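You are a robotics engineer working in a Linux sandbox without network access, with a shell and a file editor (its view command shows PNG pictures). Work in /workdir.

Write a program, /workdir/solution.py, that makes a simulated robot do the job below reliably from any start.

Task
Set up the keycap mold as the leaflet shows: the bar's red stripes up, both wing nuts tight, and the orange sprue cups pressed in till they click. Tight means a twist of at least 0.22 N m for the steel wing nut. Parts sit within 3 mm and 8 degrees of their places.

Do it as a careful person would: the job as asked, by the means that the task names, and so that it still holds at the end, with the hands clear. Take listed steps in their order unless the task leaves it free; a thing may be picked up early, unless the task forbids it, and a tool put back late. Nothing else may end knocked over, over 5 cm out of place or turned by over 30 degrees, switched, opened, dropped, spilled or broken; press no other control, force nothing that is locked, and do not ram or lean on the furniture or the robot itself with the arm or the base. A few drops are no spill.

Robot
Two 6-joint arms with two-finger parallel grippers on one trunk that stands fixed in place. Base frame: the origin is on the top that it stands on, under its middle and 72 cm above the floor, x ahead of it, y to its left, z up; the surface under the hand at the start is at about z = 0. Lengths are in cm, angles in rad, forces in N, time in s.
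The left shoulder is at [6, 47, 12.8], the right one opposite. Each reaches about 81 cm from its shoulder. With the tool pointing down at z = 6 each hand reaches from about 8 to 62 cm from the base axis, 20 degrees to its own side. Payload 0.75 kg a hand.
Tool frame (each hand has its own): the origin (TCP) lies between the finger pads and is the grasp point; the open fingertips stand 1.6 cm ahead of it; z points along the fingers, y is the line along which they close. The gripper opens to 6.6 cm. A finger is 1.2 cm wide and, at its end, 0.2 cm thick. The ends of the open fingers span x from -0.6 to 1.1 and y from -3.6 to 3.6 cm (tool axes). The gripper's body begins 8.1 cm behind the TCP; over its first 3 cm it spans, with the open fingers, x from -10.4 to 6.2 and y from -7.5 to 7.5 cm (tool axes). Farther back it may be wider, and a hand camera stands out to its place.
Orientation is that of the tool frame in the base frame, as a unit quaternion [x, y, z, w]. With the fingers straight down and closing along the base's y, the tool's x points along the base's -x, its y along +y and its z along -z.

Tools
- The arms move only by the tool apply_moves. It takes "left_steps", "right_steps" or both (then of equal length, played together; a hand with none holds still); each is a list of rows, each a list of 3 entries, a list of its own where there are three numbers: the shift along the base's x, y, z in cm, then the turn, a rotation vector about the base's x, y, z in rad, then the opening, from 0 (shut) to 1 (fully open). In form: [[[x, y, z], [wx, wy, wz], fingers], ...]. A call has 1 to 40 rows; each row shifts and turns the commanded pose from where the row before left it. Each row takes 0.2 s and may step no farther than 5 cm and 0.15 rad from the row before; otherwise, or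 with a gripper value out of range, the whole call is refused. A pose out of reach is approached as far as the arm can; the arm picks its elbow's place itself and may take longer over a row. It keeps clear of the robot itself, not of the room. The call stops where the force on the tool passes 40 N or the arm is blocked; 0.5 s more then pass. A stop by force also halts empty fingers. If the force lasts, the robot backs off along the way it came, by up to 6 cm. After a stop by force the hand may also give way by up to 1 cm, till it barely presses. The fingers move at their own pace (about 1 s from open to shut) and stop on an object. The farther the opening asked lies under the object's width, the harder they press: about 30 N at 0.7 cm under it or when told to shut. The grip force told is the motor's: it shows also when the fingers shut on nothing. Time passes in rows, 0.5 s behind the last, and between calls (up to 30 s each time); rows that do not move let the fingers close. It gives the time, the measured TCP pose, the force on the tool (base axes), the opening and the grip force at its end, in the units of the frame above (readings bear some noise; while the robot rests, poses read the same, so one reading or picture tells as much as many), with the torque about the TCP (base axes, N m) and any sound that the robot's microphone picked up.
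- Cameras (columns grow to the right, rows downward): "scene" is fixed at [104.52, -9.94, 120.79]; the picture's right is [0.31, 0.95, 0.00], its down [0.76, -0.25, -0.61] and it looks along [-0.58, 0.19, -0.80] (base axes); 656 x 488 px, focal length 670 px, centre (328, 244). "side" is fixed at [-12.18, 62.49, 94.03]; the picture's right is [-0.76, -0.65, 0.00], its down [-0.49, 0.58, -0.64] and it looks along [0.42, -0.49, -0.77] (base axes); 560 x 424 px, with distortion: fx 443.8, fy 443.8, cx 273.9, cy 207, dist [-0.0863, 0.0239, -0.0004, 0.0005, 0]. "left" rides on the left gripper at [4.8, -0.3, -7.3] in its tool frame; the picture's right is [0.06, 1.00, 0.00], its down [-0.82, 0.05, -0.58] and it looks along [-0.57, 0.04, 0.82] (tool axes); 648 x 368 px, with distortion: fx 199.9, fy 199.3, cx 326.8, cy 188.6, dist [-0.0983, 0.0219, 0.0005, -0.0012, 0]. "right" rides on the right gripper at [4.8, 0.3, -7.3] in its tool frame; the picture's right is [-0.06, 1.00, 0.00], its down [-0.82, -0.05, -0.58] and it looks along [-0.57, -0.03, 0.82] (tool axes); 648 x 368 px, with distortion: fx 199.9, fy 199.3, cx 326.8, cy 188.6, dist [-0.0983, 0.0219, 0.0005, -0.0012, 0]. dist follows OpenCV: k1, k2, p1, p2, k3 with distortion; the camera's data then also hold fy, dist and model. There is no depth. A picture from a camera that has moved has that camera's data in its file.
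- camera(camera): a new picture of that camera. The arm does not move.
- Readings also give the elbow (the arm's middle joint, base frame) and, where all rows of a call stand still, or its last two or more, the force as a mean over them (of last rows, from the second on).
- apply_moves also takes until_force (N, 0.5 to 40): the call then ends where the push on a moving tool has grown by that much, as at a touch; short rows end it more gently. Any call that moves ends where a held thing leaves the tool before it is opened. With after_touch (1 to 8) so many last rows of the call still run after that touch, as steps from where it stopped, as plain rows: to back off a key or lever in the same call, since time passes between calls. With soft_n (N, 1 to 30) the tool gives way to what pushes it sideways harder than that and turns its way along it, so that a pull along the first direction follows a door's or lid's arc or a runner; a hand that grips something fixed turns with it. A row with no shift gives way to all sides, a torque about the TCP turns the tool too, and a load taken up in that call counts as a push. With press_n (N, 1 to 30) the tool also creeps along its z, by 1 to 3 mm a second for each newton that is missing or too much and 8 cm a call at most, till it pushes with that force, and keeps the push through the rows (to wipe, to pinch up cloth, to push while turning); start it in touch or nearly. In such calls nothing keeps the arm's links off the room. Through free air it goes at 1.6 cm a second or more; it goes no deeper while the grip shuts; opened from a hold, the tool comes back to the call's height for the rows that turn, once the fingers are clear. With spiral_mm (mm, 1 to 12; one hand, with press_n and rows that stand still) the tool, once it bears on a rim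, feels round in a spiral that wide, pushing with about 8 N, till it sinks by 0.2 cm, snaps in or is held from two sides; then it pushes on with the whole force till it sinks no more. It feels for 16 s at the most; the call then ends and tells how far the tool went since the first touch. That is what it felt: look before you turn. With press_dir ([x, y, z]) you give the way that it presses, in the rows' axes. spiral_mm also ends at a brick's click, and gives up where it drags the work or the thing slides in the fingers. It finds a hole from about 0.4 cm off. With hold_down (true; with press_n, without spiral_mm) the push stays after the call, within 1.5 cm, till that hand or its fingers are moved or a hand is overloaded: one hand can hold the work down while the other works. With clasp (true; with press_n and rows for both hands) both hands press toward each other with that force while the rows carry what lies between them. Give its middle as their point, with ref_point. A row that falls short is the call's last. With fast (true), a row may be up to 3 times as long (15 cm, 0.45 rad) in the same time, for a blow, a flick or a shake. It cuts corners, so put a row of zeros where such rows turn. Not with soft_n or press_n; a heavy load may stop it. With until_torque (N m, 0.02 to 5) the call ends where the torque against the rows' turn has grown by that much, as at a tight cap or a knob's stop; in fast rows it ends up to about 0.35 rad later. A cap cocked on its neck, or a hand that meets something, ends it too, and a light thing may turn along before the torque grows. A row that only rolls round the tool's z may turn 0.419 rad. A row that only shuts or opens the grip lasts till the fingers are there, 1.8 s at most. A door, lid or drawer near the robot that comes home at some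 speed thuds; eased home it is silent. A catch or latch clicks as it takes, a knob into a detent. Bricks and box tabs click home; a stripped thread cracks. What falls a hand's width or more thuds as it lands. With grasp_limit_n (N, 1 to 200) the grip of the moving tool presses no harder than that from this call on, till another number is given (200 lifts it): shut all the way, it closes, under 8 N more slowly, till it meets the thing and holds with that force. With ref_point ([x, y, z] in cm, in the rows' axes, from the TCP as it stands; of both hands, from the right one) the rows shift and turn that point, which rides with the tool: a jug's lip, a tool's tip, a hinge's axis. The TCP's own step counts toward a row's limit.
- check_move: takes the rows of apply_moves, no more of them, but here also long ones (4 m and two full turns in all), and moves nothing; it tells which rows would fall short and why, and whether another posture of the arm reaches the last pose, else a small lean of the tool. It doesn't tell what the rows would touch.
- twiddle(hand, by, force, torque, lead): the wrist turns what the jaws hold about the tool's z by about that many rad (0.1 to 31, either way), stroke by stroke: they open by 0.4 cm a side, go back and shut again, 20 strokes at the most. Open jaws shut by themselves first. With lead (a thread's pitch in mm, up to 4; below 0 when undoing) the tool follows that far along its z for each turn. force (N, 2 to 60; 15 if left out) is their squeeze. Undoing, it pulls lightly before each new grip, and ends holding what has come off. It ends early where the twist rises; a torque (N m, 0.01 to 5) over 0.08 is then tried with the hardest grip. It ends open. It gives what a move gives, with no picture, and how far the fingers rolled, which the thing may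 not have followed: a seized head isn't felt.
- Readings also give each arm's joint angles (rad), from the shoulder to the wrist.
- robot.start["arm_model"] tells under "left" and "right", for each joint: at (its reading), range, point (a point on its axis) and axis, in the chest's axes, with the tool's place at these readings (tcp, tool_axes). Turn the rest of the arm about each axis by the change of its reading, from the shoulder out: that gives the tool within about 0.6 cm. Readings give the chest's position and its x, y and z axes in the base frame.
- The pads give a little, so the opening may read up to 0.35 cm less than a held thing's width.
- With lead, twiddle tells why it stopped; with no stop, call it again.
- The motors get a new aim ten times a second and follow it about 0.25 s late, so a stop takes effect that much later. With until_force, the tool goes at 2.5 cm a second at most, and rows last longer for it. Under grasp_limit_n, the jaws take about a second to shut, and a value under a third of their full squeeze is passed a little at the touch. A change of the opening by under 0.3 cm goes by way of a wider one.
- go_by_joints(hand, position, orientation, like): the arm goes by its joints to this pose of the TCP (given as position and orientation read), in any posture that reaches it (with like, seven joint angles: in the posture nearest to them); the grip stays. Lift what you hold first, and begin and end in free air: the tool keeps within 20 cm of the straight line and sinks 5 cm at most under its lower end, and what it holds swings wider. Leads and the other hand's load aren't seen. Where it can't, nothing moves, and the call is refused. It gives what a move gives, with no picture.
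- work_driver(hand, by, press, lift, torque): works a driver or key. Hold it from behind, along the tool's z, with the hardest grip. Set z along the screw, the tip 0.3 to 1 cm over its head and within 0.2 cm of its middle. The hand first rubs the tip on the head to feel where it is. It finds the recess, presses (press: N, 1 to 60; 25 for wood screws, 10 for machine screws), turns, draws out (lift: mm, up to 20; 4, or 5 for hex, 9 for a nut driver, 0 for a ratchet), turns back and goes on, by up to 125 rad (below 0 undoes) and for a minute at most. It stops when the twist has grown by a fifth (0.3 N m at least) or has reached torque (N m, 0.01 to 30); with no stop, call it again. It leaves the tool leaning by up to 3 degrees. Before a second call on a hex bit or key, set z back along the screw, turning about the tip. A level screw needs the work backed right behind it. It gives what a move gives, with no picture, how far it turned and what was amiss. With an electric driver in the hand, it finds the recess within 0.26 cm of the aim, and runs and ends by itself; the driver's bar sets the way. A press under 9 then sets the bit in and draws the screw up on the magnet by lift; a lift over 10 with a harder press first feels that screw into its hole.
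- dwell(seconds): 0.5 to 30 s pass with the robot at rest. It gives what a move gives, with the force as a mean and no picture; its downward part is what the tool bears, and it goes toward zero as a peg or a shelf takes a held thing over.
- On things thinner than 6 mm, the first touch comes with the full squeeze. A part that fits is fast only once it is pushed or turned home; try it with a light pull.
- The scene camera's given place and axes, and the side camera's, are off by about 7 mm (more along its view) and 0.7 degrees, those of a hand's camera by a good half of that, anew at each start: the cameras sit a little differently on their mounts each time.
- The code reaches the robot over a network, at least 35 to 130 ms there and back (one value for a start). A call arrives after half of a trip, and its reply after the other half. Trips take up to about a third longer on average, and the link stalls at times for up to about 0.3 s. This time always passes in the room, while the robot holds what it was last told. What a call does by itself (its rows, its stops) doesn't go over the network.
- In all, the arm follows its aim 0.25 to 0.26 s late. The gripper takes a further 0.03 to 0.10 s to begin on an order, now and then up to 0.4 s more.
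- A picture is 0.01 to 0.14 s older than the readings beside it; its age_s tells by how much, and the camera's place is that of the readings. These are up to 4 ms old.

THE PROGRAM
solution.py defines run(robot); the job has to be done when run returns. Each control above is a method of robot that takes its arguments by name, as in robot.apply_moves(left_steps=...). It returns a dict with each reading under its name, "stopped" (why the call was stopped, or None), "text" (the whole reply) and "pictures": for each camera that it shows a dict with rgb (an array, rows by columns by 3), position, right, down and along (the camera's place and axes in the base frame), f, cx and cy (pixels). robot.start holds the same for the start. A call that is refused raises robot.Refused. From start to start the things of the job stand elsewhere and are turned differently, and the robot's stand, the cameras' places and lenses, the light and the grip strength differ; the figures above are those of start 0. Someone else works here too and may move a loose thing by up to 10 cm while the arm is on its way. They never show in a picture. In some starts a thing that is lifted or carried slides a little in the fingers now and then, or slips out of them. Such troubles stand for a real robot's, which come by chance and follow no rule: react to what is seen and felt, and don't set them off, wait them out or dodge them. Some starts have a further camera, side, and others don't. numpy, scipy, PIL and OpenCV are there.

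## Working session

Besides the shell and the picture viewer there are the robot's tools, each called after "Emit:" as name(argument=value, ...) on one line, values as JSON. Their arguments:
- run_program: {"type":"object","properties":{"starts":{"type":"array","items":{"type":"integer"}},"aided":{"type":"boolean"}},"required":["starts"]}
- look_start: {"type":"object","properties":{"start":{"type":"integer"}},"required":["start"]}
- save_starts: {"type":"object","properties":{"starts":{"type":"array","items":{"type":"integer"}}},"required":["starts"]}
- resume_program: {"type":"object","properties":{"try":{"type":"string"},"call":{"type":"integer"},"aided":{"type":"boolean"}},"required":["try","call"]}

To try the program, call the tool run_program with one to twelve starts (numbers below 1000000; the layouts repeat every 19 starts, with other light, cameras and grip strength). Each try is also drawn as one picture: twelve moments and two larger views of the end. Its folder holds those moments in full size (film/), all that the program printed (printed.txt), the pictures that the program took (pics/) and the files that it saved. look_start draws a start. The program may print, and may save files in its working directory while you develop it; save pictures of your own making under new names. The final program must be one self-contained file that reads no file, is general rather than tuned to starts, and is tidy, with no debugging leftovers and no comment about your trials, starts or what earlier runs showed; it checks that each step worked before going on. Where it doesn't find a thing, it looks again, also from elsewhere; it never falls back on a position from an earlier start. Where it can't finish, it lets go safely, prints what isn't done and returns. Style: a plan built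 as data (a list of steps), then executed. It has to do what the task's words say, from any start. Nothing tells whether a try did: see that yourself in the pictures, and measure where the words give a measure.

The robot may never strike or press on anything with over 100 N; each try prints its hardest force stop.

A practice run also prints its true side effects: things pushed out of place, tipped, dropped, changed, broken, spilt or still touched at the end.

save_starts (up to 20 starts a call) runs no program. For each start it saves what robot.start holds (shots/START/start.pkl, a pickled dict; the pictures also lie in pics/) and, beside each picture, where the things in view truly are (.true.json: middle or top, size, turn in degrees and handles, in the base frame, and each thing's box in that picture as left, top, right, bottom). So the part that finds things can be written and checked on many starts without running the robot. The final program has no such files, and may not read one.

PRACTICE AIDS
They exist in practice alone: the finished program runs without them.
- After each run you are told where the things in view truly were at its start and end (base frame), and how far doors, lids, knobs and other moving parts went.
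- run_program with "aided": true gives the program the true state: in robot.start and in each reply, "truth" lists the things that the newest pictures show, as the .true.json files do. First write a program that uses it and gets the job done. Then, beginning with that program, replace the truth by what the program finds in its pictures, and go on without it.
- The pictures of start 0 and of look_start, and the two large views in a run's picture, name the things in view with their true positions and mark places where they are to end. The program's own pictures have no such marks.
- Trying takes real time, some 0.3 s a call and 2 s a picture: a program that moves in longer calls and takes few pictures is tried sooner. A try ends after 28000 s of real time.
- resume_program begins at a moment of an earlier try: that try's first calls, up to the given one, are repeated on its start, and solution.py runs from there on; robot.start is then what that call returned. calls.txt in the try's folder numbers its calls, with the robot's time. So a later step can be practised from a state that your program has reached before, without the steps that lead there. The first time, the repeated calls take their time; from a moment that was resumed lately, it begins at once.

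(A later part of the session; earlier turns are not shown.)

Emit:
run_program(starts=[0,1,2,4], aided=true)

```text
start 0: the program ran to its end; ended at 6 s after 6 calls; force stops 0; side effects: none; picture: runs/004_start0/film.png
truly, at the start (base frame, cm): pink mold block middle [22.2, 20.5, 2.0], turned -86.0 degrees; small mold core middle [29.7, -25.5, 1.7], turned -93.0 degrees; teal mold block middle [26.2, 29.0, 2.0], turned -89.0 degrees; large mold core middle [21.7, -18.5, 1.7], turned -89.0 degrees; yellow mold block middle [30.2, 22.5, 2.0], turned -87.0 degrees; medium mold core middle [29.2, -17.5, 1.7], turned -91.0 degrees; mold clamp bar middle [18.7, 1.5, 2.3], turned -90.0 degrees; steel wing nut middle [38.2, 24.5, 1.9], turned -90.0 degrees; steel wing nut middle [38.2, 31.5, 1.9], turned -90.0 degrees; sprue cup middle [38.2, -22.5, 2.0], turned -90.0 degrees; sprue cup middle [38.2, -27.8, 2.0], turned -90.0 degrees; sprue cup middle [38.2, -33.1, 2.0], turned -90.0 degrees; mold clamp base middle [27.2, 1.5, 4.3], turned -90.0 degrees; keycap mold board middle [30.7, 1.5, 1.0], turned -90.0 degrees; yellow tray middle [27.2, -50.5, 1.5], turned -90.0 degrees
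truly, at the end (base frame, cm): pink mold block middle [22.2, 20.5, 2.0], turned -86.0 degrees; small mold core middle [29.7, -25.5, 1.7], turned -93.0 degrees; teal mold block middle [26.2, 29.0, 2.0], turned -89.0 degrees; large mold core middle [21.7, -18.5, 1.7], turned -89.0 degrees; yellow mold block middle [30.2, 22.5, 2.0], turned -87.0 degrees; medium mold core middle [29.2, -17.5, 1.7], turned -91.0 degrees; mold clamp bar middle [18.7, 1.5, 2.3], turned -90.0 degrees; steel wing nut middle [38.2, 24.5, 1.9], turned -90.0 degrees; steel wing nut middle [38.2, 31.5, 1.9], turned -90.0 degrees; sprue cup middle [38.2, -22.5, 2.0], turned -90.0 degrees; sprue cup middle [38.2, -27.8, 2.0], turned -90.0 degrees; sprue cup middle [38.2, -33.1, 2.0], turned -90.0 degrees; mold clamp base middle [27.2, 1.5, 4.3], turned -90.0 degrees; keycap mold board middle [30.7, 1.5, 1.0], turned -90.0 degrees; keycap mold leaflet middle [58.6, 37.7, 13.3], turned -91.0 degrees; yellow tray middle [27.2, -50.5, 1.5], turned -90.0 degrees
                                                                                                                                                                                                                                                                                                                                                                                                                                                                                                                                                                                                                                                                                                                                                                                                                                                                                                                                                                                                                                                                                                                                                                                                                                                                                                                                                                                                        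                                                                                                                                                                                                                                                                                                                                                                                                                                                                                                                                                                                                                                                                                                                                                                                                                                                                                                                                                                                                                                                                                                                                                                                    real 19

start 1: the program ran to its end; ended at 206 s after 209 calls; force stops 0; side effects: none; picture: runs/004_start1/film.png
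truly, at the start (base frame, cm): pink mold block middle [22.2, 20.5, 2.0], turned -86.0 degrees; small mold core middle [29.7, -25.5, 1.7], turned -93.0 degrees; teal mold block middle [26.2, 29.0, 2.0], turned -89.0 degrees; large mold core middle [21.7, -18.5, 1.7], turned -89.0 degrees; yellow mold block middle [30.2, 22.5, 2.0], turned -87.0 degrees; medium mold core middle [29.2, -17.5, 1.7], turned -91.0 degrees; mold clamp bar middle [18.7, 1.5, 2.3], turned -90.0 degrees; steel wing nut middle [38.2, 24.5, 1.9], turned -90.0 degrees; steel wing nut middle [38.2, 31.5, 1.9], turned -90.0 degrees; sprue cup middle [38.2, -22.5, 2.0], turned -90.0 degrees; sprue cup middle [38.2, -27.8, 2.0], turned -90.0 degrees; sprue cup middle [38.2, -33.1, 2.0], turned -90.0 degrees; mold clamp base middle [27.2, 1.5, 4.3], turned -90.0 degrees; keycap mold board middle [30.7, 1.5, 1.0], turned -90.0 degrees; yellow tray middle [27.2, -50.5, 1.5], turned -90.0 degrees
truly, at the end (base frame, cm): pink mold block middle [27.2, 7.5, 3.2], turned -90.0 degrees; small mold core middle [27.2, 7.5, 4.5], turned -90.0 degrees; teal mold block middle [27.2, 1.5, 3.2], turned -90.0 degrees; large mold core middle [27.1, 1.3, 4.9], turned -91.0 degrees; yellow mold block middle [27.3, -4.5, 3.2], turned -90.0 degrees; medium mold core middle [27.1, -4.6, 4.9], turned -92.0 degrees; mold clamp bar middle [18.7, 1.5, 2.3], turned -90.0 degrees; steel wing nut middle [38.2, 24.5, 1.9], turned -90.0 degrees; steel wing nut middle [38.2, 31.5, 1.9], turned -90.0 degrees; sprue cup middle [38.2, -22.5, 2.0], turned -90.0 degrees; sprue cup middle [38.2, -27.8, 2.0], turned -90.0 degrees; sprue cup middle [38.2, -33.1, 2.0], turned -90.0 degrees; mold clamp base middle [27.2, 1.5, 4.3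], turned -90.0 degrees; keycap mold board middle [30.7, 1.5, 1.0], turned -90.0 degrees; keycap mold leaflet middle [58.3, 49.4, 13.3], turned -91.0 degrees; purple t-shirt middle [33.1, 70.1, 2.4], its own corners (two of the hem, then the upper outer ends) [[26.3, 69.1, 0.1], [28.8, 69.3, 0.2], [36.4, 65.6, 0.1], [25.6, 81.0, 0.1]], the middle of its top edge [37.7, 75.1, 0.2], 20% lying open
                                                                                                                                                                                                                                                                                                                                                                                                                                                                                                                                                                                                                                                                                                                                                                                                                                                                                                                                                                                                                                                                                                                                                                                                                                                                                                                                                                                                                                                                                                                                                                                                                                                                                                                                                                                                                                                                                                                                                                                                                                                                                 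                                                                                                                                                                                                                                                                                                                                                                                                                                                                                                          real 470

start 2: the program ran to its end; ended at 211 s after 212 calls; force stops 0; side effects: none; picture: runs/004_start2/film.png
truly, at the start (base frame, cm): pink mold block middle [22.2, 20.5, 2.0], turned -86.0 degrees; small mold core middle [29.7, -25.5, 1.7], turned -93.0 degrees; teal mold block middle [26.2, 29.0, 2.0], turned -89.0 degrees; large mold core middle [21.7, -18.5, 1.7], turned -89.0 degrees; yellow mold block middle [30.2, 22.5, 2.0], turned -87.0 degrees; medium mold core middle [29.2, -17.5, 1.7], turned -91.0 degrees; mold clamp bar middle [18.7, 1.5, 2.3], turned -90.0 degrees; steel wing nut middle [38.2, 24.5, 1.9], turned -90.0 degrees; steel wing nut middle [38.2, 31.5, 1.9], turned -90.0 degrees; sprue cup middle [38.2, -22.5, 2.0], turned -90.0 degrees; sprue cup middle [38.2, -27.8, 2.0], turned -90.0 degrees; sprue cup middle [38.2, -33.1, 2.0], turned -90.0 degrees; mold clamp base middle [27.2, 1.5, 4.3], turned -90.0 degrees; keycap mold board middle [30.7, 1.5, 1.0], turned -90.0 degrees; yellow tray middle [27.2, -50.5, 1.5], turned -90.0 degrees; keycap mold leaflet middle [58.7, 43.4, 13.3], turned -89.0 degrees
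truly, at the end (base frame, cm): pink mold block middle [27.2, 7.5, 3.2], turned -90.0 degrees; small mold core middle [27.3, 7.9, 5.0], turned -92.0 degrees; teal mold block middle [27.2, 1.5, 3.2], turned -89.0 degrees; large mold core middle [27.2, 2.1, 4.9], turned -89.0 degrees; yellow mold block middle [27.2, -4.5, 3.2], turned -90.0 degrees; medium mold core middle [27.3, -4.2, 4.9], turned -91.0 degrees; mold clamp bar middle [18.7, 1.5, 2.3], turned -90.0 degrees; steel wing nut middle [38.2, 24.5, 1.9], turned -90.0 degrees; steel wing nut middle [38.2, 31.5, 1.9], turned -90.0 degrees; sprue cup middle [38.2, -22.5, 2.0], turned -90.0 degrees; sprue cup middle [38.2, -27.8, 2.0], turned -90.0 degrees; sprue cup middle [38.2, -33.1, 2.0], turned -90.0 degrees; mold clamp base middle [27.2, 1.5, 4.3], turned -90.0 degrees; keycap mold board middle [30.7, 1.5, 1.0], turned -90.0 degrees; keycap mold leaflet middle [58.7, 43.4, 13.3], turned -89.0 degrees; purple t-shirt middle [33.1, 70.1, 2.4], its own corners (two of the hem, then the upper outer ends) [[26.3, 69.1, 0.1], [28.8, 69.3, 0.2], [36.4, 65.6, 0.1], [25.6, 81.0, 0.1]], the middle of its top edge [37.7, 75.1, 0.2], 20% lying open
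                                                                                                                                                                                                                                                                                                                                                                                                                                                                                                                                                                                                                                                                                                                                                                                                                                                                                                                                                                                                                                                                                                                                                                                                                                                                                                                                                                                                                                                                                                                                                                                                                                                                                                                                                                                                                                                                                                                                                                                                                                                                                                                                                                                                                                                                                                                                                                                                                                                                                                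                                                                                           real 474

start 4: the program ran to its end; ended at 181 s after 182 calls; force stops 0; side effects: none; picture: runs/004_start4/film.png
truly, at the start (base frame, cm): pink mold block middle [22.2, 20.5, 2.0], turned -86.0 degrees; small mold core middle [29.7, -25.5, 1.7], turned -93.0 degrees; teal mold block middle [26.2, 29.0, 2.0], turned -89.0 degrees; large mold core middle [21.7, -18.5, 1.7], turned -89.0 degrees; yellow mold block middle [30.2, 22.5, 2.0], turned -87.0 degrees; medium mold core middle [29.2, -17.5, 1.7], turned -91.0 degrees; mold clamp bar middle [18.7, 1.5, 2.3], turned -90.0 degrees; steel wing nut middle [38.2, 24.5, 1.9], turned -90.0 degrees; steel wing nut middle [38.2, 31.5, 1.9], turned -90.0 degrees; sprue cup middle [38.2, -22.5, 2.0], turned -90.0 degrees; sprue cup middle [38.2, -27.8, 2.0], turned -90.0 degrees; sprue cup middle [38.2, -33.1, 2.0], turned -90.0 degrees; mold clamp base middle [27.2, 1.5, 4.3], turned -90.0 degrees; keycap mold board middle [30.7, 1.5, 1.0], turned -90.0 degrees; yellow tray middle [27.2, -50.5, 1.5], turned -90.0 degrees; keycap mold leaflet middle [58.7, 41.5, 13.3], turned -90.0 degrees
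truly, at the end (base frame, cm): pink mold block middle [27.2, 7.5, 3.2], turned -90.0 degrees; small mold core middle [27.2, 7.6, 4.5], turned -90.0 degrees; teal mold block middle [27.2, 1.5, 3.2], turned -90.0 degrees; large mold core middle [27.1, 1.4, 4.5], turned -90.0 degrees; yellow mold block middle [27.2, -4.5, 3.2], turned -90.0 degrees; medium mold core middle [27.2, -4.5, 4.5], turned -90.0 degrees; mold clamp bar middle [18.7, 1.5, 2.3], turned -90.0 degrees; steel wing nut middle [38.2, 24.5, 1.9], turned -90.0 degrees; steel wing nut middle [38.2, 31.5, 1.9], turned -90.0 degrees; sprue cup middle [38.2, -22.5, 2.0], turned -90.0 degrees; sprue cup middle [38.2, -27.8, 2.0], turned -90.0 degrees; sprue cup middle [38.2, -33.1, 2.0], turned -90.0 degrees; mold clamp base middle [27.2, 1.5, 4.3], turned -90.0 degrees; keycap mold board middle [30.7, 1.5, 1.0], turned -90.0 degrees; keycap mold leaflet middle [58.7, 41.5, 13.3], turned -90.0 degrees; purple t-shirt middle [33.1, 70.1, 2.4], its own corners (two of the hem, then the upper outer ends) [[26.3, 69.1, 0.1], [28.8, 69.3, 0.2], [36.4, 65.6, 0.1], [25.6, 81.0, 0.1]], the middle of its top edge [37.7, 75.1, 0.2], 20% lying open
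                                                                                                                                                                                                                                                                                                                                                                                                                                                                                                                                                                                                                                                                                                                                                                                                                                                                                                                                                                                                                                                                                                                                                                                                                                                                                                                                                                                                                                                                                                                                                                                                                                                                                                                                                                                                                                                                                                                                                                                                                                                                                                                                                                                                                                                                                                                                                                                                                                                                                                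                                                                                           real 419
```

```bash
cd /workdir; ls; ls src runs; wc -l src/*.py dev.py; cat mk.sh; cat runs/004_start0/printed.txt | cut -c1-250 | head -60
```

```text
__pycache__
ba.pkl
ba.py
bf.py
dev.py
kin.py
mk.sh
pics
runs
shots
solution.py
src
start0
t1.py
t2.py
t3.py
t4.py
t5.py
t6.py
trk.py
v
vis.py
vw.py
runs:
002_start3
003_start0
003_start1
003_start4
004_start0
004_start1
004_start2
004_start4

src:
a_geometry.py
b_kit.py
c_vision.py
d_world.py
e_find.py
f_arm.py
g_job.py
   76 src/a_geometry.py
  162 src/b_kit.py
  154 src/c_vision.py
  219 src/d_world.py
  118 src/e_find.py
  122 src/f_arm.py
  175 src/g_job.py
   52 dev.py
 1078 total
cat src/[a-g]_*.py > solution.py
[ "$1" = final ] || cat $@ dev.py >> solution.py
python3 -m py_compile solution.py
   [6 t6] look l clba:100
Traceback (most recent call last):
  File "solution.py", line 1075, in run
    try: _run(_Robot(robot))
         ~~~~^^^^^^^^^^^^^^^
  File "solution.py", line 1014, in run
    job.survey(job.world.things)
    ~~~~~~~~~~^^^^^^^^^^^^^^^^^^
  File "solution.py", line 899, in survey
    self.travel(arm, self.lookouts(arm)[index], FULL_GAP)
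    ~~~~~~~~~~~^^^^^^^^^^^^^^^^^^^^^^^^^^^^^^^^^^^^^^^^^^
  File "solution.py", line 917, in travel
    self.travel(other, frame((24, 33 * other.side, 16)) @ DOWN)
    ~~~~~~~~~~~^^^^^^^^^^^^^^^^^^^^^^^^^^^^^^^^^^^^^^^^^^^^^^^^
  File "solution.py", line 917, in travel
    self.travel(other, frame((24, 33 * other.side, 16)) @ DOWN)
    ~~~~~~~~~~~^^^^^^^^^^^^^^^^^^^^^^^^^^^^^^^^^^^^^^^^^^^^^^^^
  File "solution.py", line 917, in travel
    self.travel(other, frame((24, 33 * other.side, 16)) @ DOWN)
    ~~~~~~~~~~~^^^^^^^^^^^^^^^^^^^^^^^^^^^^^^^^^^^^^^^^^^^^^^^^
  File "solution.py", line 913, in travel
    begin, load = arm.pose, self.load_of(arm)
                  ^^^^^^^^
  File "solution.py", line 459, in pose
    return self.forward(self.joints)[0]
           ~~~~~~~~~~~~^^^^^^^^^^^^^
  File "solution.py", line 470, in forward
    return pose @ self.tool, np.c_[np.cross(points, axes), axes].T
                                   ~~~~~~~~^^^^^^^^^^^^^^
RecursionError: maximum recursion depth exceeded

                                                                                                                                                                                                                                                          
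```

```bash
cd /workdir; cat src/a_geometry.py src/b_kit.py
```

```text
"""Sets up the keycap mold: blocks, cores, clamp bar, wing nuts and sprue cups.

The hand cameras fit edge models of the kit's parts. One Kalman filter holds the parts' poses,
the arms' joint errors and the cameras' mounts. Lengths are in cm, angles in rad.
"""
import itertools

import cv2
import numpy as np
from numpy.linalg import inv, norm
from scipy.spatial.transform import Rotation


class Trouble(Exception):
    """A step did not work out."""


# ---------------------------------------------------------------- geometry

def frame(shift=(0, 0, 0), turn=(0, 0, 0)):
    """A 4x4 pose from a shift and a rotation vector or matrix."""
    pose = np.eye(4)
    turn = np.array(turn, float)
    pose[:3, :3] = cv2.Rodrigues(turn)[0] if turn.ndim == 1 else Rotation.from_matrix(turn).as_matrix()
    pose[:3, 3] = shift
    return pose


def turn_of(pose):
    return Rotation.from_matrix(pose[:3, :3]).as_rotvec()


def tilt_of(pose):
    return np.arccos(np.clip(pose[2, 2], -1, 1))


def yaw_of(pose):
    return np.arctan2(pose[1, 0], pose[0, 0])


def wrap(angle, period=2 * np.pi):
    return (angle + period / 2) % period - period / 2


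def raised(pose, by):
    return frame((0, 0, by)) @ pose


def transform(pose, points):
    return np.asarray(points, float) @ pose[:3, :3].T + pose[:3, 3]


def exp_twists(twists):
    """Rotation matrices and shifts of many twists (shift part first)."""
    v, w = twists[:, :3], twists[:, 3:]
    a = np.maximum(norm(w, axis=1, keepdims=True), 1e-4)
    wv = np.cross(w, v)
    shifts = v + (1 - np.cos(a)) / a ** 2 * wv + (a - np.sin(a)) / a ** 3 * np.cross(w, wv)
    return Rotation.from_rotvec(w).as_matrix(), shifts


def exp_twist(twist):
    turns, shifts = exp_twists(np.asarray(twist, float)[None])
    return np.block([[turns[0], shifts.T], [0, 0, 0, 1]])


def log_twist(pose):
    p, w = pose[:3, 3], turn_of(pose)
    return np.r_[p - np.cross(w, p) / 2 + np.cross(w, np.cross(w, p)) / 12, w]


def adjoint(pose):
    turn = pose[:3, :3]
    return np.block([[turn, np.cross(pose[:3, 3], turn.T).T], [np.zeros((3, 3)), turn]])


# ---------------------------------------------------------------- the kit
# A part's frame lies under its middle, z up; the fingers close along its y.
# An edge is a row of point and tangent; seen by the eye, its colour lies to the tangent's left.

BOARD_TOP = 0.9
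PLATE, RIM, STUD_TOP, STUD_SPAN = 1.2, 0.5, 6.8, 11.2
STATIONS = (-6.0, 0.0, 6.0)
LENGTHS = {"pink": 3.2, "yellow": 4.15, "teal": 5.1}
CHANNELS = {"light": (1 / 3, 1 / 3, 1 / 3), "red": (1, -1, 0), "pink": (1, -1, 0), "teal": (-1, 1, 0),
            "yellow": (0.5, 0.5, -1), "orange": (1, 0, -1)}


def segment(a, b, count, trim=0.2):
    a, b = np.array(a, float), np.array(b, float)
    length = norm(b - a)
    trim = min(trim, length / 3)
    along = np.linspace(trim, length - trim, count)[:, None]
    return np.c_[a + along * (b - a) / length, np.tile((b - a) / length, (count, 1))]


def rectangle(middle, half_x, half_y, counts, trim=0.2):
    corners = np.array([(-1, -1, 0), (1, -1, 0), (1, 1, 0), (-1, 1, 0)]) * (half_x, half_y, 0) + middle
    return np.vstack([segment(corners[i], corners[(i + 1) % 4], counts[i % 2], trim) for i in range(4)])


def arc(middle, radius, count, start=0.0, span=2 * np.pi):
    a = start + (np.arange(count) + 0.5) * span / count
    return np.c_[radius * np.c_[np.cos(a), np.sin(a), 0 * a] + middle, -np.sin(a), np.cos(a), 0 * a]


def reverse(edges):
    return edges * (1, 1, 1, -1, -1, -1)


def box_silhouette(middle, half, eye):
    """The edges between the faces of a box that the eye sees and those that it doesn't."""
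    half = np.array(half)
    faces = [(n, n @ (eye - middle) > abs(n) @ half) for n in np.vstack([np.eye(3), -np.eye(3)])]
    edges = []
    for (a, sees_a), (b, sees_b) in itertools.product(faces, faces):
        if sees_a and not sees_b and a @ b == 0:
            centre, reach = middle + (a + b) * half, np.cross(a, b) * half
            edges.append(segment(centre - reach, centre + reach, 2 + int(5 * norm(reach)), 0.3))
    return np.vstack(edges or [np.zeros((0, 6))])


def cone_silhouette(low, high, eye):
    """The outline of a cut cone around the z axis; low and high are its ends' (radius, z)."""
    toward = np.arctan2(eye[1], eye[0])
    radius = low[0] + (high[0] - low[0]) * (eye[2] - low[1]) / (high[1] - low[1])
    seen = np.arccos(np.clip(radius / max(norm(eye[:2]), 1e-6), -1, 1))
    near, far = (toward - seen, 2 * seen), (toward + seen, 2 * (np.pi - seen))
    top, bottom = ((0, 0, high[1]), high[0]), ((0, 0, low[1]), low[0])
    edges = [arc(*top, 24, *far) if eye[2] > high[1] else reverse(arc(*top, 14, *near)),
             reverse(arc(*bottom, 20, *far)) if eye[2] < low[1] else arc(*bottom, 1 + int(10 * seen), *near)]
    if 1 < seen < 2:
        for side, ends in ((1, (low, high)), (-1, (high, low))):
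            x, y = np.cos(toward + side * seen), np.sin(toward + side * seen)
            edges.append(segment(*[(r * x, r * y, z) for r, z in ends], 4))
    return np.vstack(edges)


class Base:
    """The clamp base. A coloured tag beside each of its pockets tells which block goes there."""

    def __init__(self, colours):
        self.stations = dict(zip(colours, STATIONS))
        self.solids = [((0, 0, PLATE / 2), (13, 3.6, PLATE / 2))]
        self.solids += [((x, 0, STUD_TOP / 2), (0.35, 0.35, STUD_TOP / 2)) for x in (-STUD_SPAN, STUD_SPAN)]
        self.solids += [((x, 0, PLATE + RIM / 2), (LENGTHS[colour] / 2 + 0.38, 1.98, RIM / 2))
                        for colour, x in self.stations.items()]

    def outline(self, eye):
        for colour, x in self.stations.items():
            yield colour, rectangle((x, 2.8, PLATE), 1.2, 0.4, (8, 4))
            yield "light", rectangle((x, 0, PLATE + RIM), LENGTHS[colour] / 2 + 0.375, 1.975, (10, 8), 0.45)
            yield "light", reverse(rectangle((x, 0, PLATE + RIM), LENGTHS[colour] / 2 + 0.07, 1.67, (10, 8)))


class Block:
    height, width, grip_depth, period = 2.2, 3.2, 1.15, np.pi

    def __init__(self, colour):
        self.colour, self.length = colour, LENGTHS[colour]
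        self.solids = [((0, 0, 1.1), (self.length / 2, 1.6, 1.1))]
        if self.length == self.width:
            self.period = np.pi / 2

    def outline(self, eye):
        yield self.colour, box_silhouette(*self.solids[0], eye)


class Core:
    height, width, grip_depth, period, colour, plug = 1.6, 3.2, 0.8, np.pi, "white", 0.6

    def __init__(self, station):
        self.length = LENGTHS[station]
        half = (self.height - self.plug) / 2
        self.solids = [((0, 0, self.plug + half), (self.length / 2, 1.6, half))]
        if self.length == self.width:
            self.period = np.pi / 2

    def outline(self, eye):
        yield "light", rectangle((0, 0, self.height), self.length / 2, 1.6, (12, 12))
        yield "light", reverse(arc((0, 0, self.height), 0.2, 12))


class Bar:
    height, width, length, grip_depth, period, colour = 0.8, 3.0, 25.2, 0.68, np.pi, "red"
    solids = [((0, 0, 0.4), (12.6, 1.5, 0.4))]

    def outline(self, eye):
        yield "light", rectangle((0, 0, 0.8), 12.6, 1.5, (30, 6))
        for side in (-1, 1):
            yield "red", rectangle((0, side * 1.125, 0.8), 9.5, 0.175, (24, 2))
            yield "light", reverse(arc((side * STUD_SPAN, 0, 0.8), 0.35, 12))
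        for x in STATIONS:
            yield "light", reverse(arc((x, 0, 0.8), 0.525, 20))


class Nut:
    height, width, length, grip_depth, period, colour, hub = 1.9, 3.6, 1.6, 1.4, np.pi, "steel", 1.0
    solids = [((0, 0, 0.5), (0.75, 0.75, 0.5))] + [((0, y, 1.2), (0.15, 0.5, 0.7)) for y in (-1.3, 1.3)]

    def outline(self, eye):
        yield "light", reverse(arc((0, 0, self.hub), 0.31, 16))
        for side in (-1, 1):
            yield "any", arc((0, 0, self.hub), 0.8, 9, side * np.pi / 2 + 0.6, np.pi - 1.2)
            yield "any", rectangle((0, side * 1.5, self.height), 0.15, 0.28, (2, 3), 0.1)
            for x in (-0.15, 0.15):
                yield "any", segment((x, side * 0.6, self.hub), (x, side * 1.22, self.height), 4)


class Cup:
    height, width, length, grip_depth, period, colour, stem = 2.2, 2.3, 2.3, 1.0, np.pi / 12, "orange", 0.7
    solids = [((0, 0, 1.45), (1.1, 1.1, 0.75)), ((0, 0, 0.35), (0.5, 0.5, 0.35))]

    def outline(self, eye):
        yield "orange", cone_silhouette((1.05, self.stem), (1.15, self.height), eye)
        yield "light", reverse(arc((0, 0, self.height), 0.97, 20))


class Fingers:
    """The two fingers in the tool's frame."""
    TIP, MIDDLE = 1.6, 0.26
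    solids = []
    gap = 6.6

    def corners(self, outer, inner):
        """The silhouette of the finger at +y, so far up its outer and its inner ridge."""
        y = self.gap / 2 + 0.01
        ridge, front, back = np.array([(0.76, y + 0.15, self.TIP), (0.76, y, self.TIP), (-0.23, y, self.TIP)])
        return np.array([ridge + outer * np.array((0.204, 0.43, -1)), ridge, front, back,
                         back + inner * np.array((-0.347, 0.093, -1))])

    def outline(self, eye):
        c = self.corners(3, 4)
        edges = reverse(np.vstack([segment(c[0], c[1], 14), segment(c[2], c[3], 8), segment(c[3], c[4], 14)]))
        yield "light", edges
        yield "light", edges * (1, -1, 1, -1, 1, -1)
```

```bash
cd /workdir; cat src/c_vision.py src/d_world.py
```

```text
# ---------------------------------------------------------------- pictures

class Picture:
    DIRECTIONS = 12

    def __init__(self, data):
        self.given_pose = frame(data["position"], np.array([data["right"], data["down"], data["along"]]).T)
        self.focal = np.array([data["f"], data.get("fy", data["f"])])
        self.centre = np.array([data["cx"], data["cy"]]) - 0.5
        self.dist = np.array(data.get("dist", np.zeros(5)), float)
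        rgb = np.asarray(data["rgb"], np.float32)
        self.size = np.array(rgb.shape[1::-1])
        some = cv2.blur(rgb, (5, 5))[::4, ::4].reshape(-1, 3)
        greys = some[(np.ptp(some, axis=1) < 0.2 * some.max(1)) & (some.min(1) > 60) & (some.max(1) < 220)]
        grey = np.median(greys, axis=0) if len(greys) > 100 else np.full(3, 120, np.float32)
        self.rgb = rgb * (120 / grey)
        self._channels, self._distances = {}, {}

    def project(self, points):
        z = np.maximum(points[..., 2], 0.3)
        x, y = points[..., 0] / z, points[..., 1] / z
        r = x * x + y * y
        k1, k2, p1, p2, k3 = self.dist
        gain = 1 + r * (k1 + r * (k2 + r * k3))
        bent = np.stack([x * gain + 2 * p1 * x * y + p2 * (r + 2 * x * x),
                         y * gain + 2 * p2 * x * y + p1 * (r + 2 * y * y)], -1)
        return bent * self.focal + self.centre

    def inside(self, pixels, margin=4):
        return ((pixels >= margin) & (pixels <= self.size - 1 - margin)).all(-1)

    def pixels_and_normals(self, pose, edges):
        pixels = self.project(transform(pose, edges[:, :3]))
        along = self.project(transform(pose, edges[:, :3] + 0.01 * edges[:, 3:])) - pixels
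        along /= norm(along, axis=1, keepdims=True) + 1e-12
        return pixels, along[:, ::-1] * (1, -1)

    def channel(self, name):
        name = "light" if name == "any" else name
        if name not in self._channels:
            self._channels[name] = cv2.GaussianBlur(self.rgb @ np.float32(CHANNELS[name]), (0, 0), 0.6)
        return self._channels[name]

    def distances(self, name):
        """For each direction, how far every pixel is from an edge that rises in that direction."""
        if name not in self._distances:
            smooth = cv2.GaussianBlur(self.channel(name), (0, 0), 0.7)
            gx, gy = cv2.Sobel(smooth, cv2.CV_32F, 1, 0), cv2.Sobel(smooth, cv2.CV_32F, 0, 1)
            edge = cv2.Canny(gx.astype(np.int16), gy.astype(np.int16), 25, 42, L2gradient=True) > 0
            rise, maps = np.arctan2(gy[edge], gx[edge]), []
            for k in range(self.DIRECTIONS):
                match = np.cos(rise - 2 * np.pi * k / self.DIRECTIONS)
                free = np.ones(edge.shape, np.uint8)
                free[edge] = (abs(match) if name == "any" else match) < 0.88
                maps.append(cv2.distanceTransform(free, cv2.DIST_L2, 3))
            self._distances[name] = np.array(maps)
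        return self._distances[name]

    def nearest_edges(self, names, pixels, normals, reach):
        """How far along each normal the best edge lies, and whether there is one."""
        steps = np.arange(-reach - 1, reach + 1.01, 0.5)
        profile = np.zeros((len(pixels), len(steps)))
        for name, aside in itertools.product(sorted(set(names)), (-1, 0, 1)):
            k = names == name
            at = (pixels[k] + aside * normals[k, ::-1] * (1, -1))[:, None] + steps[:, None] * normals[k, None]
            profile[k] += cv2.remap(self.channel(name), at.astype(np.float32), None, cv2.INTER_CUBIC,
                                    borderMode=cv2.BORDER_REPLICATE) / 3
        rise = profile[:, 2:] - profile[:, :-2]
        rise[names == "any"] = abs(rise[names == "any"])
        before, here, after, steps = rise[:, :-2], rise[:, 1:-1], rise[:, 2:], steps[2:-2]
        score = np.where((here >= before) & (here >= after) & (here > 4.5), here, 0)
        best = np.arange(len(pixels)), (score * np.exp(-0.5 * (steps / reach) ** 2)).argmax(1)
        bend = np.minimum(before[best] - 2 * here[best] + after[best], -1e-6)
        return steps[best[1]] + np.clip(0.25 * (before[best] - after[best]) / bend, -0.5, 0.5), score[best] > 0


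class Fit:
    """The pose of an edge model in a picture, from a guess and that guess's covariance."""

    def __init__(self, picture, guess, covariance, edges_at):
        self.picture, self.guess, self.covariance, self.edges_at = picture, guess, covariance, edges_at
        self.pose, self.information = guess, np.zeros((6, 6))
        self.support = self.surprise = 0.0
        names, edges = edges_at(guess)
        self.count = len(edges)
        if self.count >= 16:
            self._search(names, edges)
            self._refine(*edges_at(self.pose))

    def good(self, support=0.6):
        return self.count >= 16 and self.support >= support and self.surprise < 7

    def _flow(self, edges):
        """How the edges' pixels move with a twist of the model."""
        points = edges[:, :3]
        moves = [np.tile(e, (len(points), 1)) for e in np.eye(3)] + [np.cross(e, points) for e in np.eye(3)]
        pixels = self.picture.project(transform(self.pose, points + 1e-5 * np.array([0 * points] + moves)))
        return (pixels[1:] - pixels[0]) * 1e5

    def _search(self, names, edges):
        """Chamfer matching over poses drawn from the guess's spread, narrowed round by round."""
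        picture, random = self.picture, np.random.default_rng(0)
        some = random.permutation(len(edges))[:150]
        names, edges = names[some], edges[some]
        root = np.linalg.cholesky(self.covariance)
        flow = root.T @ self._flow(edges).reshape(6, -1)
        spread, axes = np.linalg.eigh(flow @ flow.T / len(edges) + 1e-9 * np.eye(6))
        spread = np.sqrt(spread)
        if spread[-1] < 1:
            return
        normals = picture.pixels_and_normals(self.pose, edges)[1]
        way = np.round(np.arctan2(normals[:, 1], normals[:, 0]) / (2 * np.pi) * picture.DIRECTIONS).astype(int)
        rounds = [r for r in ((14, 7), (10, 5), (7, 3), (5, 2), (4, 1.2), (3, 0.7), (3, 0)) if r[1] < 1.5 * spread[-1]]
        draws = 1.2 * random.normal(size=(3000 if spread[-1] > 5 else 800, 6))
        draws[0] = 0
        for cap, step in rounds:
            turns, shifts = exp_twists(draws @ root.T)
            points = transform(self.guess, edges[:, :3] @ turns.transpose(0, 2, 1) + shifts[:, None])
            at = np.clip(picture.project(points) + 0.5, 0, picture.size - 1).astype(int)
            cost = 0.003 * (draws ** 2).sum(1)
            for name in sorted(set(names)):
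                k = names == name
                gaps = picture.distances(name)[way[k], at[:, k, 1], at[:, k, 0]]
                cost += np.minimum(gaps, cap).sum(1) / cap / len(edges)
            best = draws[np.argsort(cost)[:30]]
            jitter = random.normal(size=(600, 6)) * np.minimum(0.5, 0.6 * step / spread)
            draws = np.vstack([best, np.repeat(best, 20, axis=0) + jitter @ axes.T])
        self.pose = self.guess @ exp_twist(root @ draws[0])

    def _refine(self, names, edges):
        """Robust Gauss-Newton steps; each colour may also bloom by a fraction of a pixel."""
        self.count = len(edges)
        if self.count < 16:
            return
        blooms = (names[:, None] == np.unique(names)).astype(float)
        bloom = np.zeros(blooms.shape[1])
        prior = np.eye(6 + len(bloom)) / 0.25 ** 2
        prior[:6, :6] = inv(self.covariance)
        for reach in (4, 3, 2, 2, 2):
            pixels, normals = self.picture.pixels_and_normals(self.pose, edges)
            offsets, found = self.picture.nearest_edges(names, pixels, normals, reach)
            offsets -= blooms @ (bloom + 0.2)
            slope = np.c_[(self._flow(edges) * normals).sum(2).T, blooms]
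            state, step = np.r_[log_twist(inv(self.guess) @ self.pose), bloom], np.zeros(len(prior))
            for _ in range(3):
                weight = found / (1 + ((offsets - slope @ step) / (0.25 * reach)) ** 2) / 0.6 ** 2
                total = (slope.T * weight) @ slope + prior
                step = np.linalg.solve(total, slope.T @ (weight * offsets) - prior @ state)
            self.pose, bloom = self.pose @ exp_twist(step[:6]), bloom + step[6:]
        self.information = inv(inv(total)[:6, :6]) - prior[:6, :6]
        self.support = np.mean(found & (abs(offsets - slope @ step) < 0.9))
        self.surprise = np.sqrt(state[:6] @ prior[:6, :6] @ state[:6])


# ---------------------------------------------------------------- what the robot believes

class Body:
    """A rigid thing. Its pose is kept relative to its parent; six filter states are its error."""

    def __init__(self, world, name, shape=None):
        self.world, self.name, self.shape = world, name, shape
        self.states = world.add_states()
        self.parent = self.local = None

    @property
    def known(self):
        return self.local is not None

    @property
    def pose(self):
        return self.parent.pose @ self.local if self.parent else self.local

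    def put(self, parent, local, spread):
        self.parent, self.local = parent, local
        self.world.fade(self.states, 0, spread)

    def loosen(self, spread):
        self.world.fade(self.states, 1, spread)

    def jacobian(self):
        """The body's twist in the room for a change of the filter's states."""
        result = self.parent.jacobian() if self.parent else np.zeros((6, len(self.world.covariance)))
        result[:, self.states] += adjoint(self.pose)
        return result

    def correct(self, change):
        if self.known:
            self.local = self.local @ exp_twist(change[self.states])


class Chain:
    """An arm's kinematics. Its true joints are the read ones plus a fixed and a wandering error."""
    JOINTS = [0, 1, 3, 4, 5, 6]
    FIXED_ERROR = np.array([0.015, 0.018, 0.018, 0.04, 0.035, 0.06])
    WANDER = np.array([0.002, 0.003, 0.003, 0.004, 0.004, 0.004])

    def __init__(self, world, name, start):
        model = start["arm_model"][name]
        chest = frame(start["chest position"], np.array(start["chest axes"]).T)
        self.world, self.name, self.shape = world, name, Fingers()
        self.zero, self.limits = np.array(model["at"])[self.JOINTS], np.array(model["range"])[self.JOINTS]
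        self.points = transform(chest, model["point"])[self.JOINTS]
        axes = np.array(model["axis"])[self.JOINTS] @ chest[:3, :3].T
        self.axes = axes / norm(axes, axis=1, keepdims=True)
        self.tool = chest @ frame(model["tcp"], np.array(model["tool_axes"]).T)
        self.read, self.fixed, self.wander = self.zero.copy(), np.zeros(6), np.zeros(6)
        self.fixed_states, self.wander_states = world.add_states(), world.add_states()
        world.fade(self.fixed_states, 0, self.FIXED_ERROR)
        world.fade(self.wander_states, 0, self.WANDER)

    @property
    def error(self):
        return self.fixed + self.wander

    @property
    def joints(self):
        return self.read + self.error

    @property
    def pose(self):
        return self.forward(self.joints)[0]

    def forward(self, joints):
        """The tool's pose, and each joint's twist."""
        pose, points, axes = np.eye(4), [], []
        for point, axis, angle in zip(self.points, self.axes, joints - self.zero):
            points.append(transform(pose, point))
            axes.append(pose[:3, :3] @ axis)
            hinge = frame(turn=axis * angle)
            hinge[:3, 3] = point - hinge[:3, :3] @ point
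            pose = pose @ hinge
        return pose @ self.tool, np.c_[np.cross(points, axes), axes].T

    def inverse(self, goal, joints, free=slice(None), tilt_weight=20.0):
        """The joints near the given ones that bring the tool closest to a pose."""
        joints, weight = np.array(joints, float), np.array([1, 1, 1, tilt_weight, tilt_weight, 20])
        for _ in range(40):
            pose, twists = self.forward(joints)
            tip = transform(pose, (0, 0, Fingers.TIP))
            miss = np.r_[transform(goal, (0, 0, Fingers.TIP)) - tip, turn_of(goal @ inv(pose))]
            slope = (adjoint(frame(-tip)) @ twists)[:, free] * weight[:, None]
            step = np.linalg.solve(slope.T @ slope + 0.1 * np.eye(slope.shape[1]), slope.T @ (miss * weight))
            joints[free] += step / max(1, abs(step).max() / 0.4)
            if abs(step).max() < 1e-5:
                break
        return joints

    def take_reading(self, pose, roughly):
        read = self.inverse(pose, roughly)
        travel = norm(read - self.read)
        keep = np.exp(-0.4 * travel - min(0.04, 4 * travel))
        self.read, self.wander = read, keep * self.wander
        self.world.fade(self.wander_states, keep, self.WANDER * np.sqrt(1 - keep ** 2))

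    def jacobian(self):
        result = np.zeros((6, len(self.world.covariance)))
        result[:, self.fixed_states] = result[:, self.wander_states] = self.forward(self.joints)[1]
        return result

    def correct(self, change):
        self.fixed, self.wander = self.fixed + change[self.fixed_states], self.wander + change[self.wander_states]


def crossed(eye, points, middle, half):
    """Which of the lines from the eye to the points pass through a box."""
    ways = points - eye + 1e-9
    a, b = (np.subtract(middle, half) - eye) / ways, (np.add(middle, half) - eye) / ways
    return np.minimum(a, b).max(1).clip(0, None) < np.maximum(a, b).min(1).clip(None, 1)


class World:
    """The Kalman filter over all bodies and arms."""
    MODEL_ERROR = np.array([0.012, 0.012, 0.025, 0.003, 0.002, 0.001])

    def __init__(self):
        self.covariance = np.zeros((0, 0))
        self.members, self.things = [], []

    def add_states(self):
        self.covariance = np.pad(self.covariance, (0, 6))
        return slice(len(self.covariance) - 6, len(self.covariance))

    def add_thing(self, name, shape):
        thing = Body(self, name, shape)
        self.members.append(thing)
        self.things.append(thing)
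        return thing

    def fade(self, states, keep, spread):
        self.covariance[states] *= keep
        self.covariance[:, states] *= keep
        self.covariance[states, states] += np.diag(np.square(spread))

    def hidden(self, eye, points, but=None):
        """Which points the known things hide from the eye."""
        result = np.zeros(len(points), bool)
        for thing in self.things:
            if thing.known and thing is not but:
                back = inv(thing.pose)
                own_eye, own_points = transform(back, eye), transform(back, points)
                for middle, half in thing.shape.solids:
                    result |= crossed(own_eye, own_points, middle, np.add(half, 0.12))
        return result

    def _slope(self, body, camera):
        return adjoint(inv(body.pose)) @ (body.jacobian() - camera.jacobian())

    def fit(self, view, body):
        """Fits a body's edges in a view, without believing the result yet."""
        slope = self._slope(body, view.camera)
        covariance = slope @ self.covariance @ slope.T + np.diag(self.MODEL_ERROR ** 2)
        return Fit(view, inv(view.camera.pose) @ body.pose, covariance, lambda pose: view.edges(body, pose))

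    def believe(self, view, body, fit):
        slope, weight = self._slope(body, view.camera), inv(fit.covariance)
        gain = self.covariance @ slope.T @ weight
        wanted = slope @ gain @ log_twist(inv(fit.guess) @ fit.pose)
        change = gain @ log_twist(inv(fit.guess) @ fit.pose)
        for _ in range(3):
            for member in self.members:
                member.correct(change)
            change = gain @ (wanted - log_twist(inv(view.camera.pose @ fit.guess) @ body.pose))
        self.covariance -= gain @ (fit.covariance - inv(weight + fit.information)) @ gain.T
        self.covariance = (self.covariance + self.covariance.T) / 2

    def observe(self, view, body, support=0.6):
        """True if the body is seen about where it should be, False if not, None if out of sight."""
        fit = self.fit(view, body)
        if fit.good(support):
            self.believe(view, body, fit)
        return fit.good(support) if fit.count >= 16 else None


class View(Picture):
    """A picture together with the camera that took it."""

    def __init__(self, data, camera):
        super().__init__(data)
        self.camera = camera

    def finger_mask(self):
        mask = np.zeros(self.size[::-1], np.uint8)
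        if self.camera.parent:
            for side, border in ((1, self.size[0]), (-1, 0)):
                corners = self.camera.parent.shape.corners(3.2, 7) * (1, side, 1)
                line = self.project(transform(inv(self.camera.local), corners))
                rest = [(line[-1, 0], self.size[1]), (border, self.size[1]), (border, line[0, 1])]
                cv2.fillPoly(mask, [np.vstack([line, rest]).round().astype(np.int32)], 1)
        return cv2.dilate(mask, np.ones((5, 5), np.uint8)) > 0

    def shows(self, points):
        """Which points, given in the camera's frame, lie in the picture and beside the fingers."""
        pixels = self.project(points)
        at = np.clip(pixels + 0.5, 0, self.size - 1).astype(int)
        return self.inside(pixels) & (points[..., 2] > 2) & ~self.finger_mask()[at[..., 1], at[..., 0]]

    def edges(self, body, pose):
        """The colours and edges that a body shows when it has this pose in the camera's frame."""
        eye = inv(pose)[:3, 3]
        outline = list(body.shape.outline(eye))
        names = np.array([name for name, edges in outline for _ in edges])
        edges = np.vstack([edges for _, edges in outline])
        if body is self.camera.parent:
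            return names, edges
        points, place = edges[:, :3], self.camera.pose @ pose
        seen = self.shows(transform(pose, points))
        seen &= ~body.world.hidden(transform(place, eye), transform(place, points), but=body)
        for middle, half in body.shape.solids:
            within = (abs(points - middle) < np.add(half, 0.15)).all(1)
            seen &= within | ~crossed(eye, points, middle, half)
        return names[seen], edges[seen]
```

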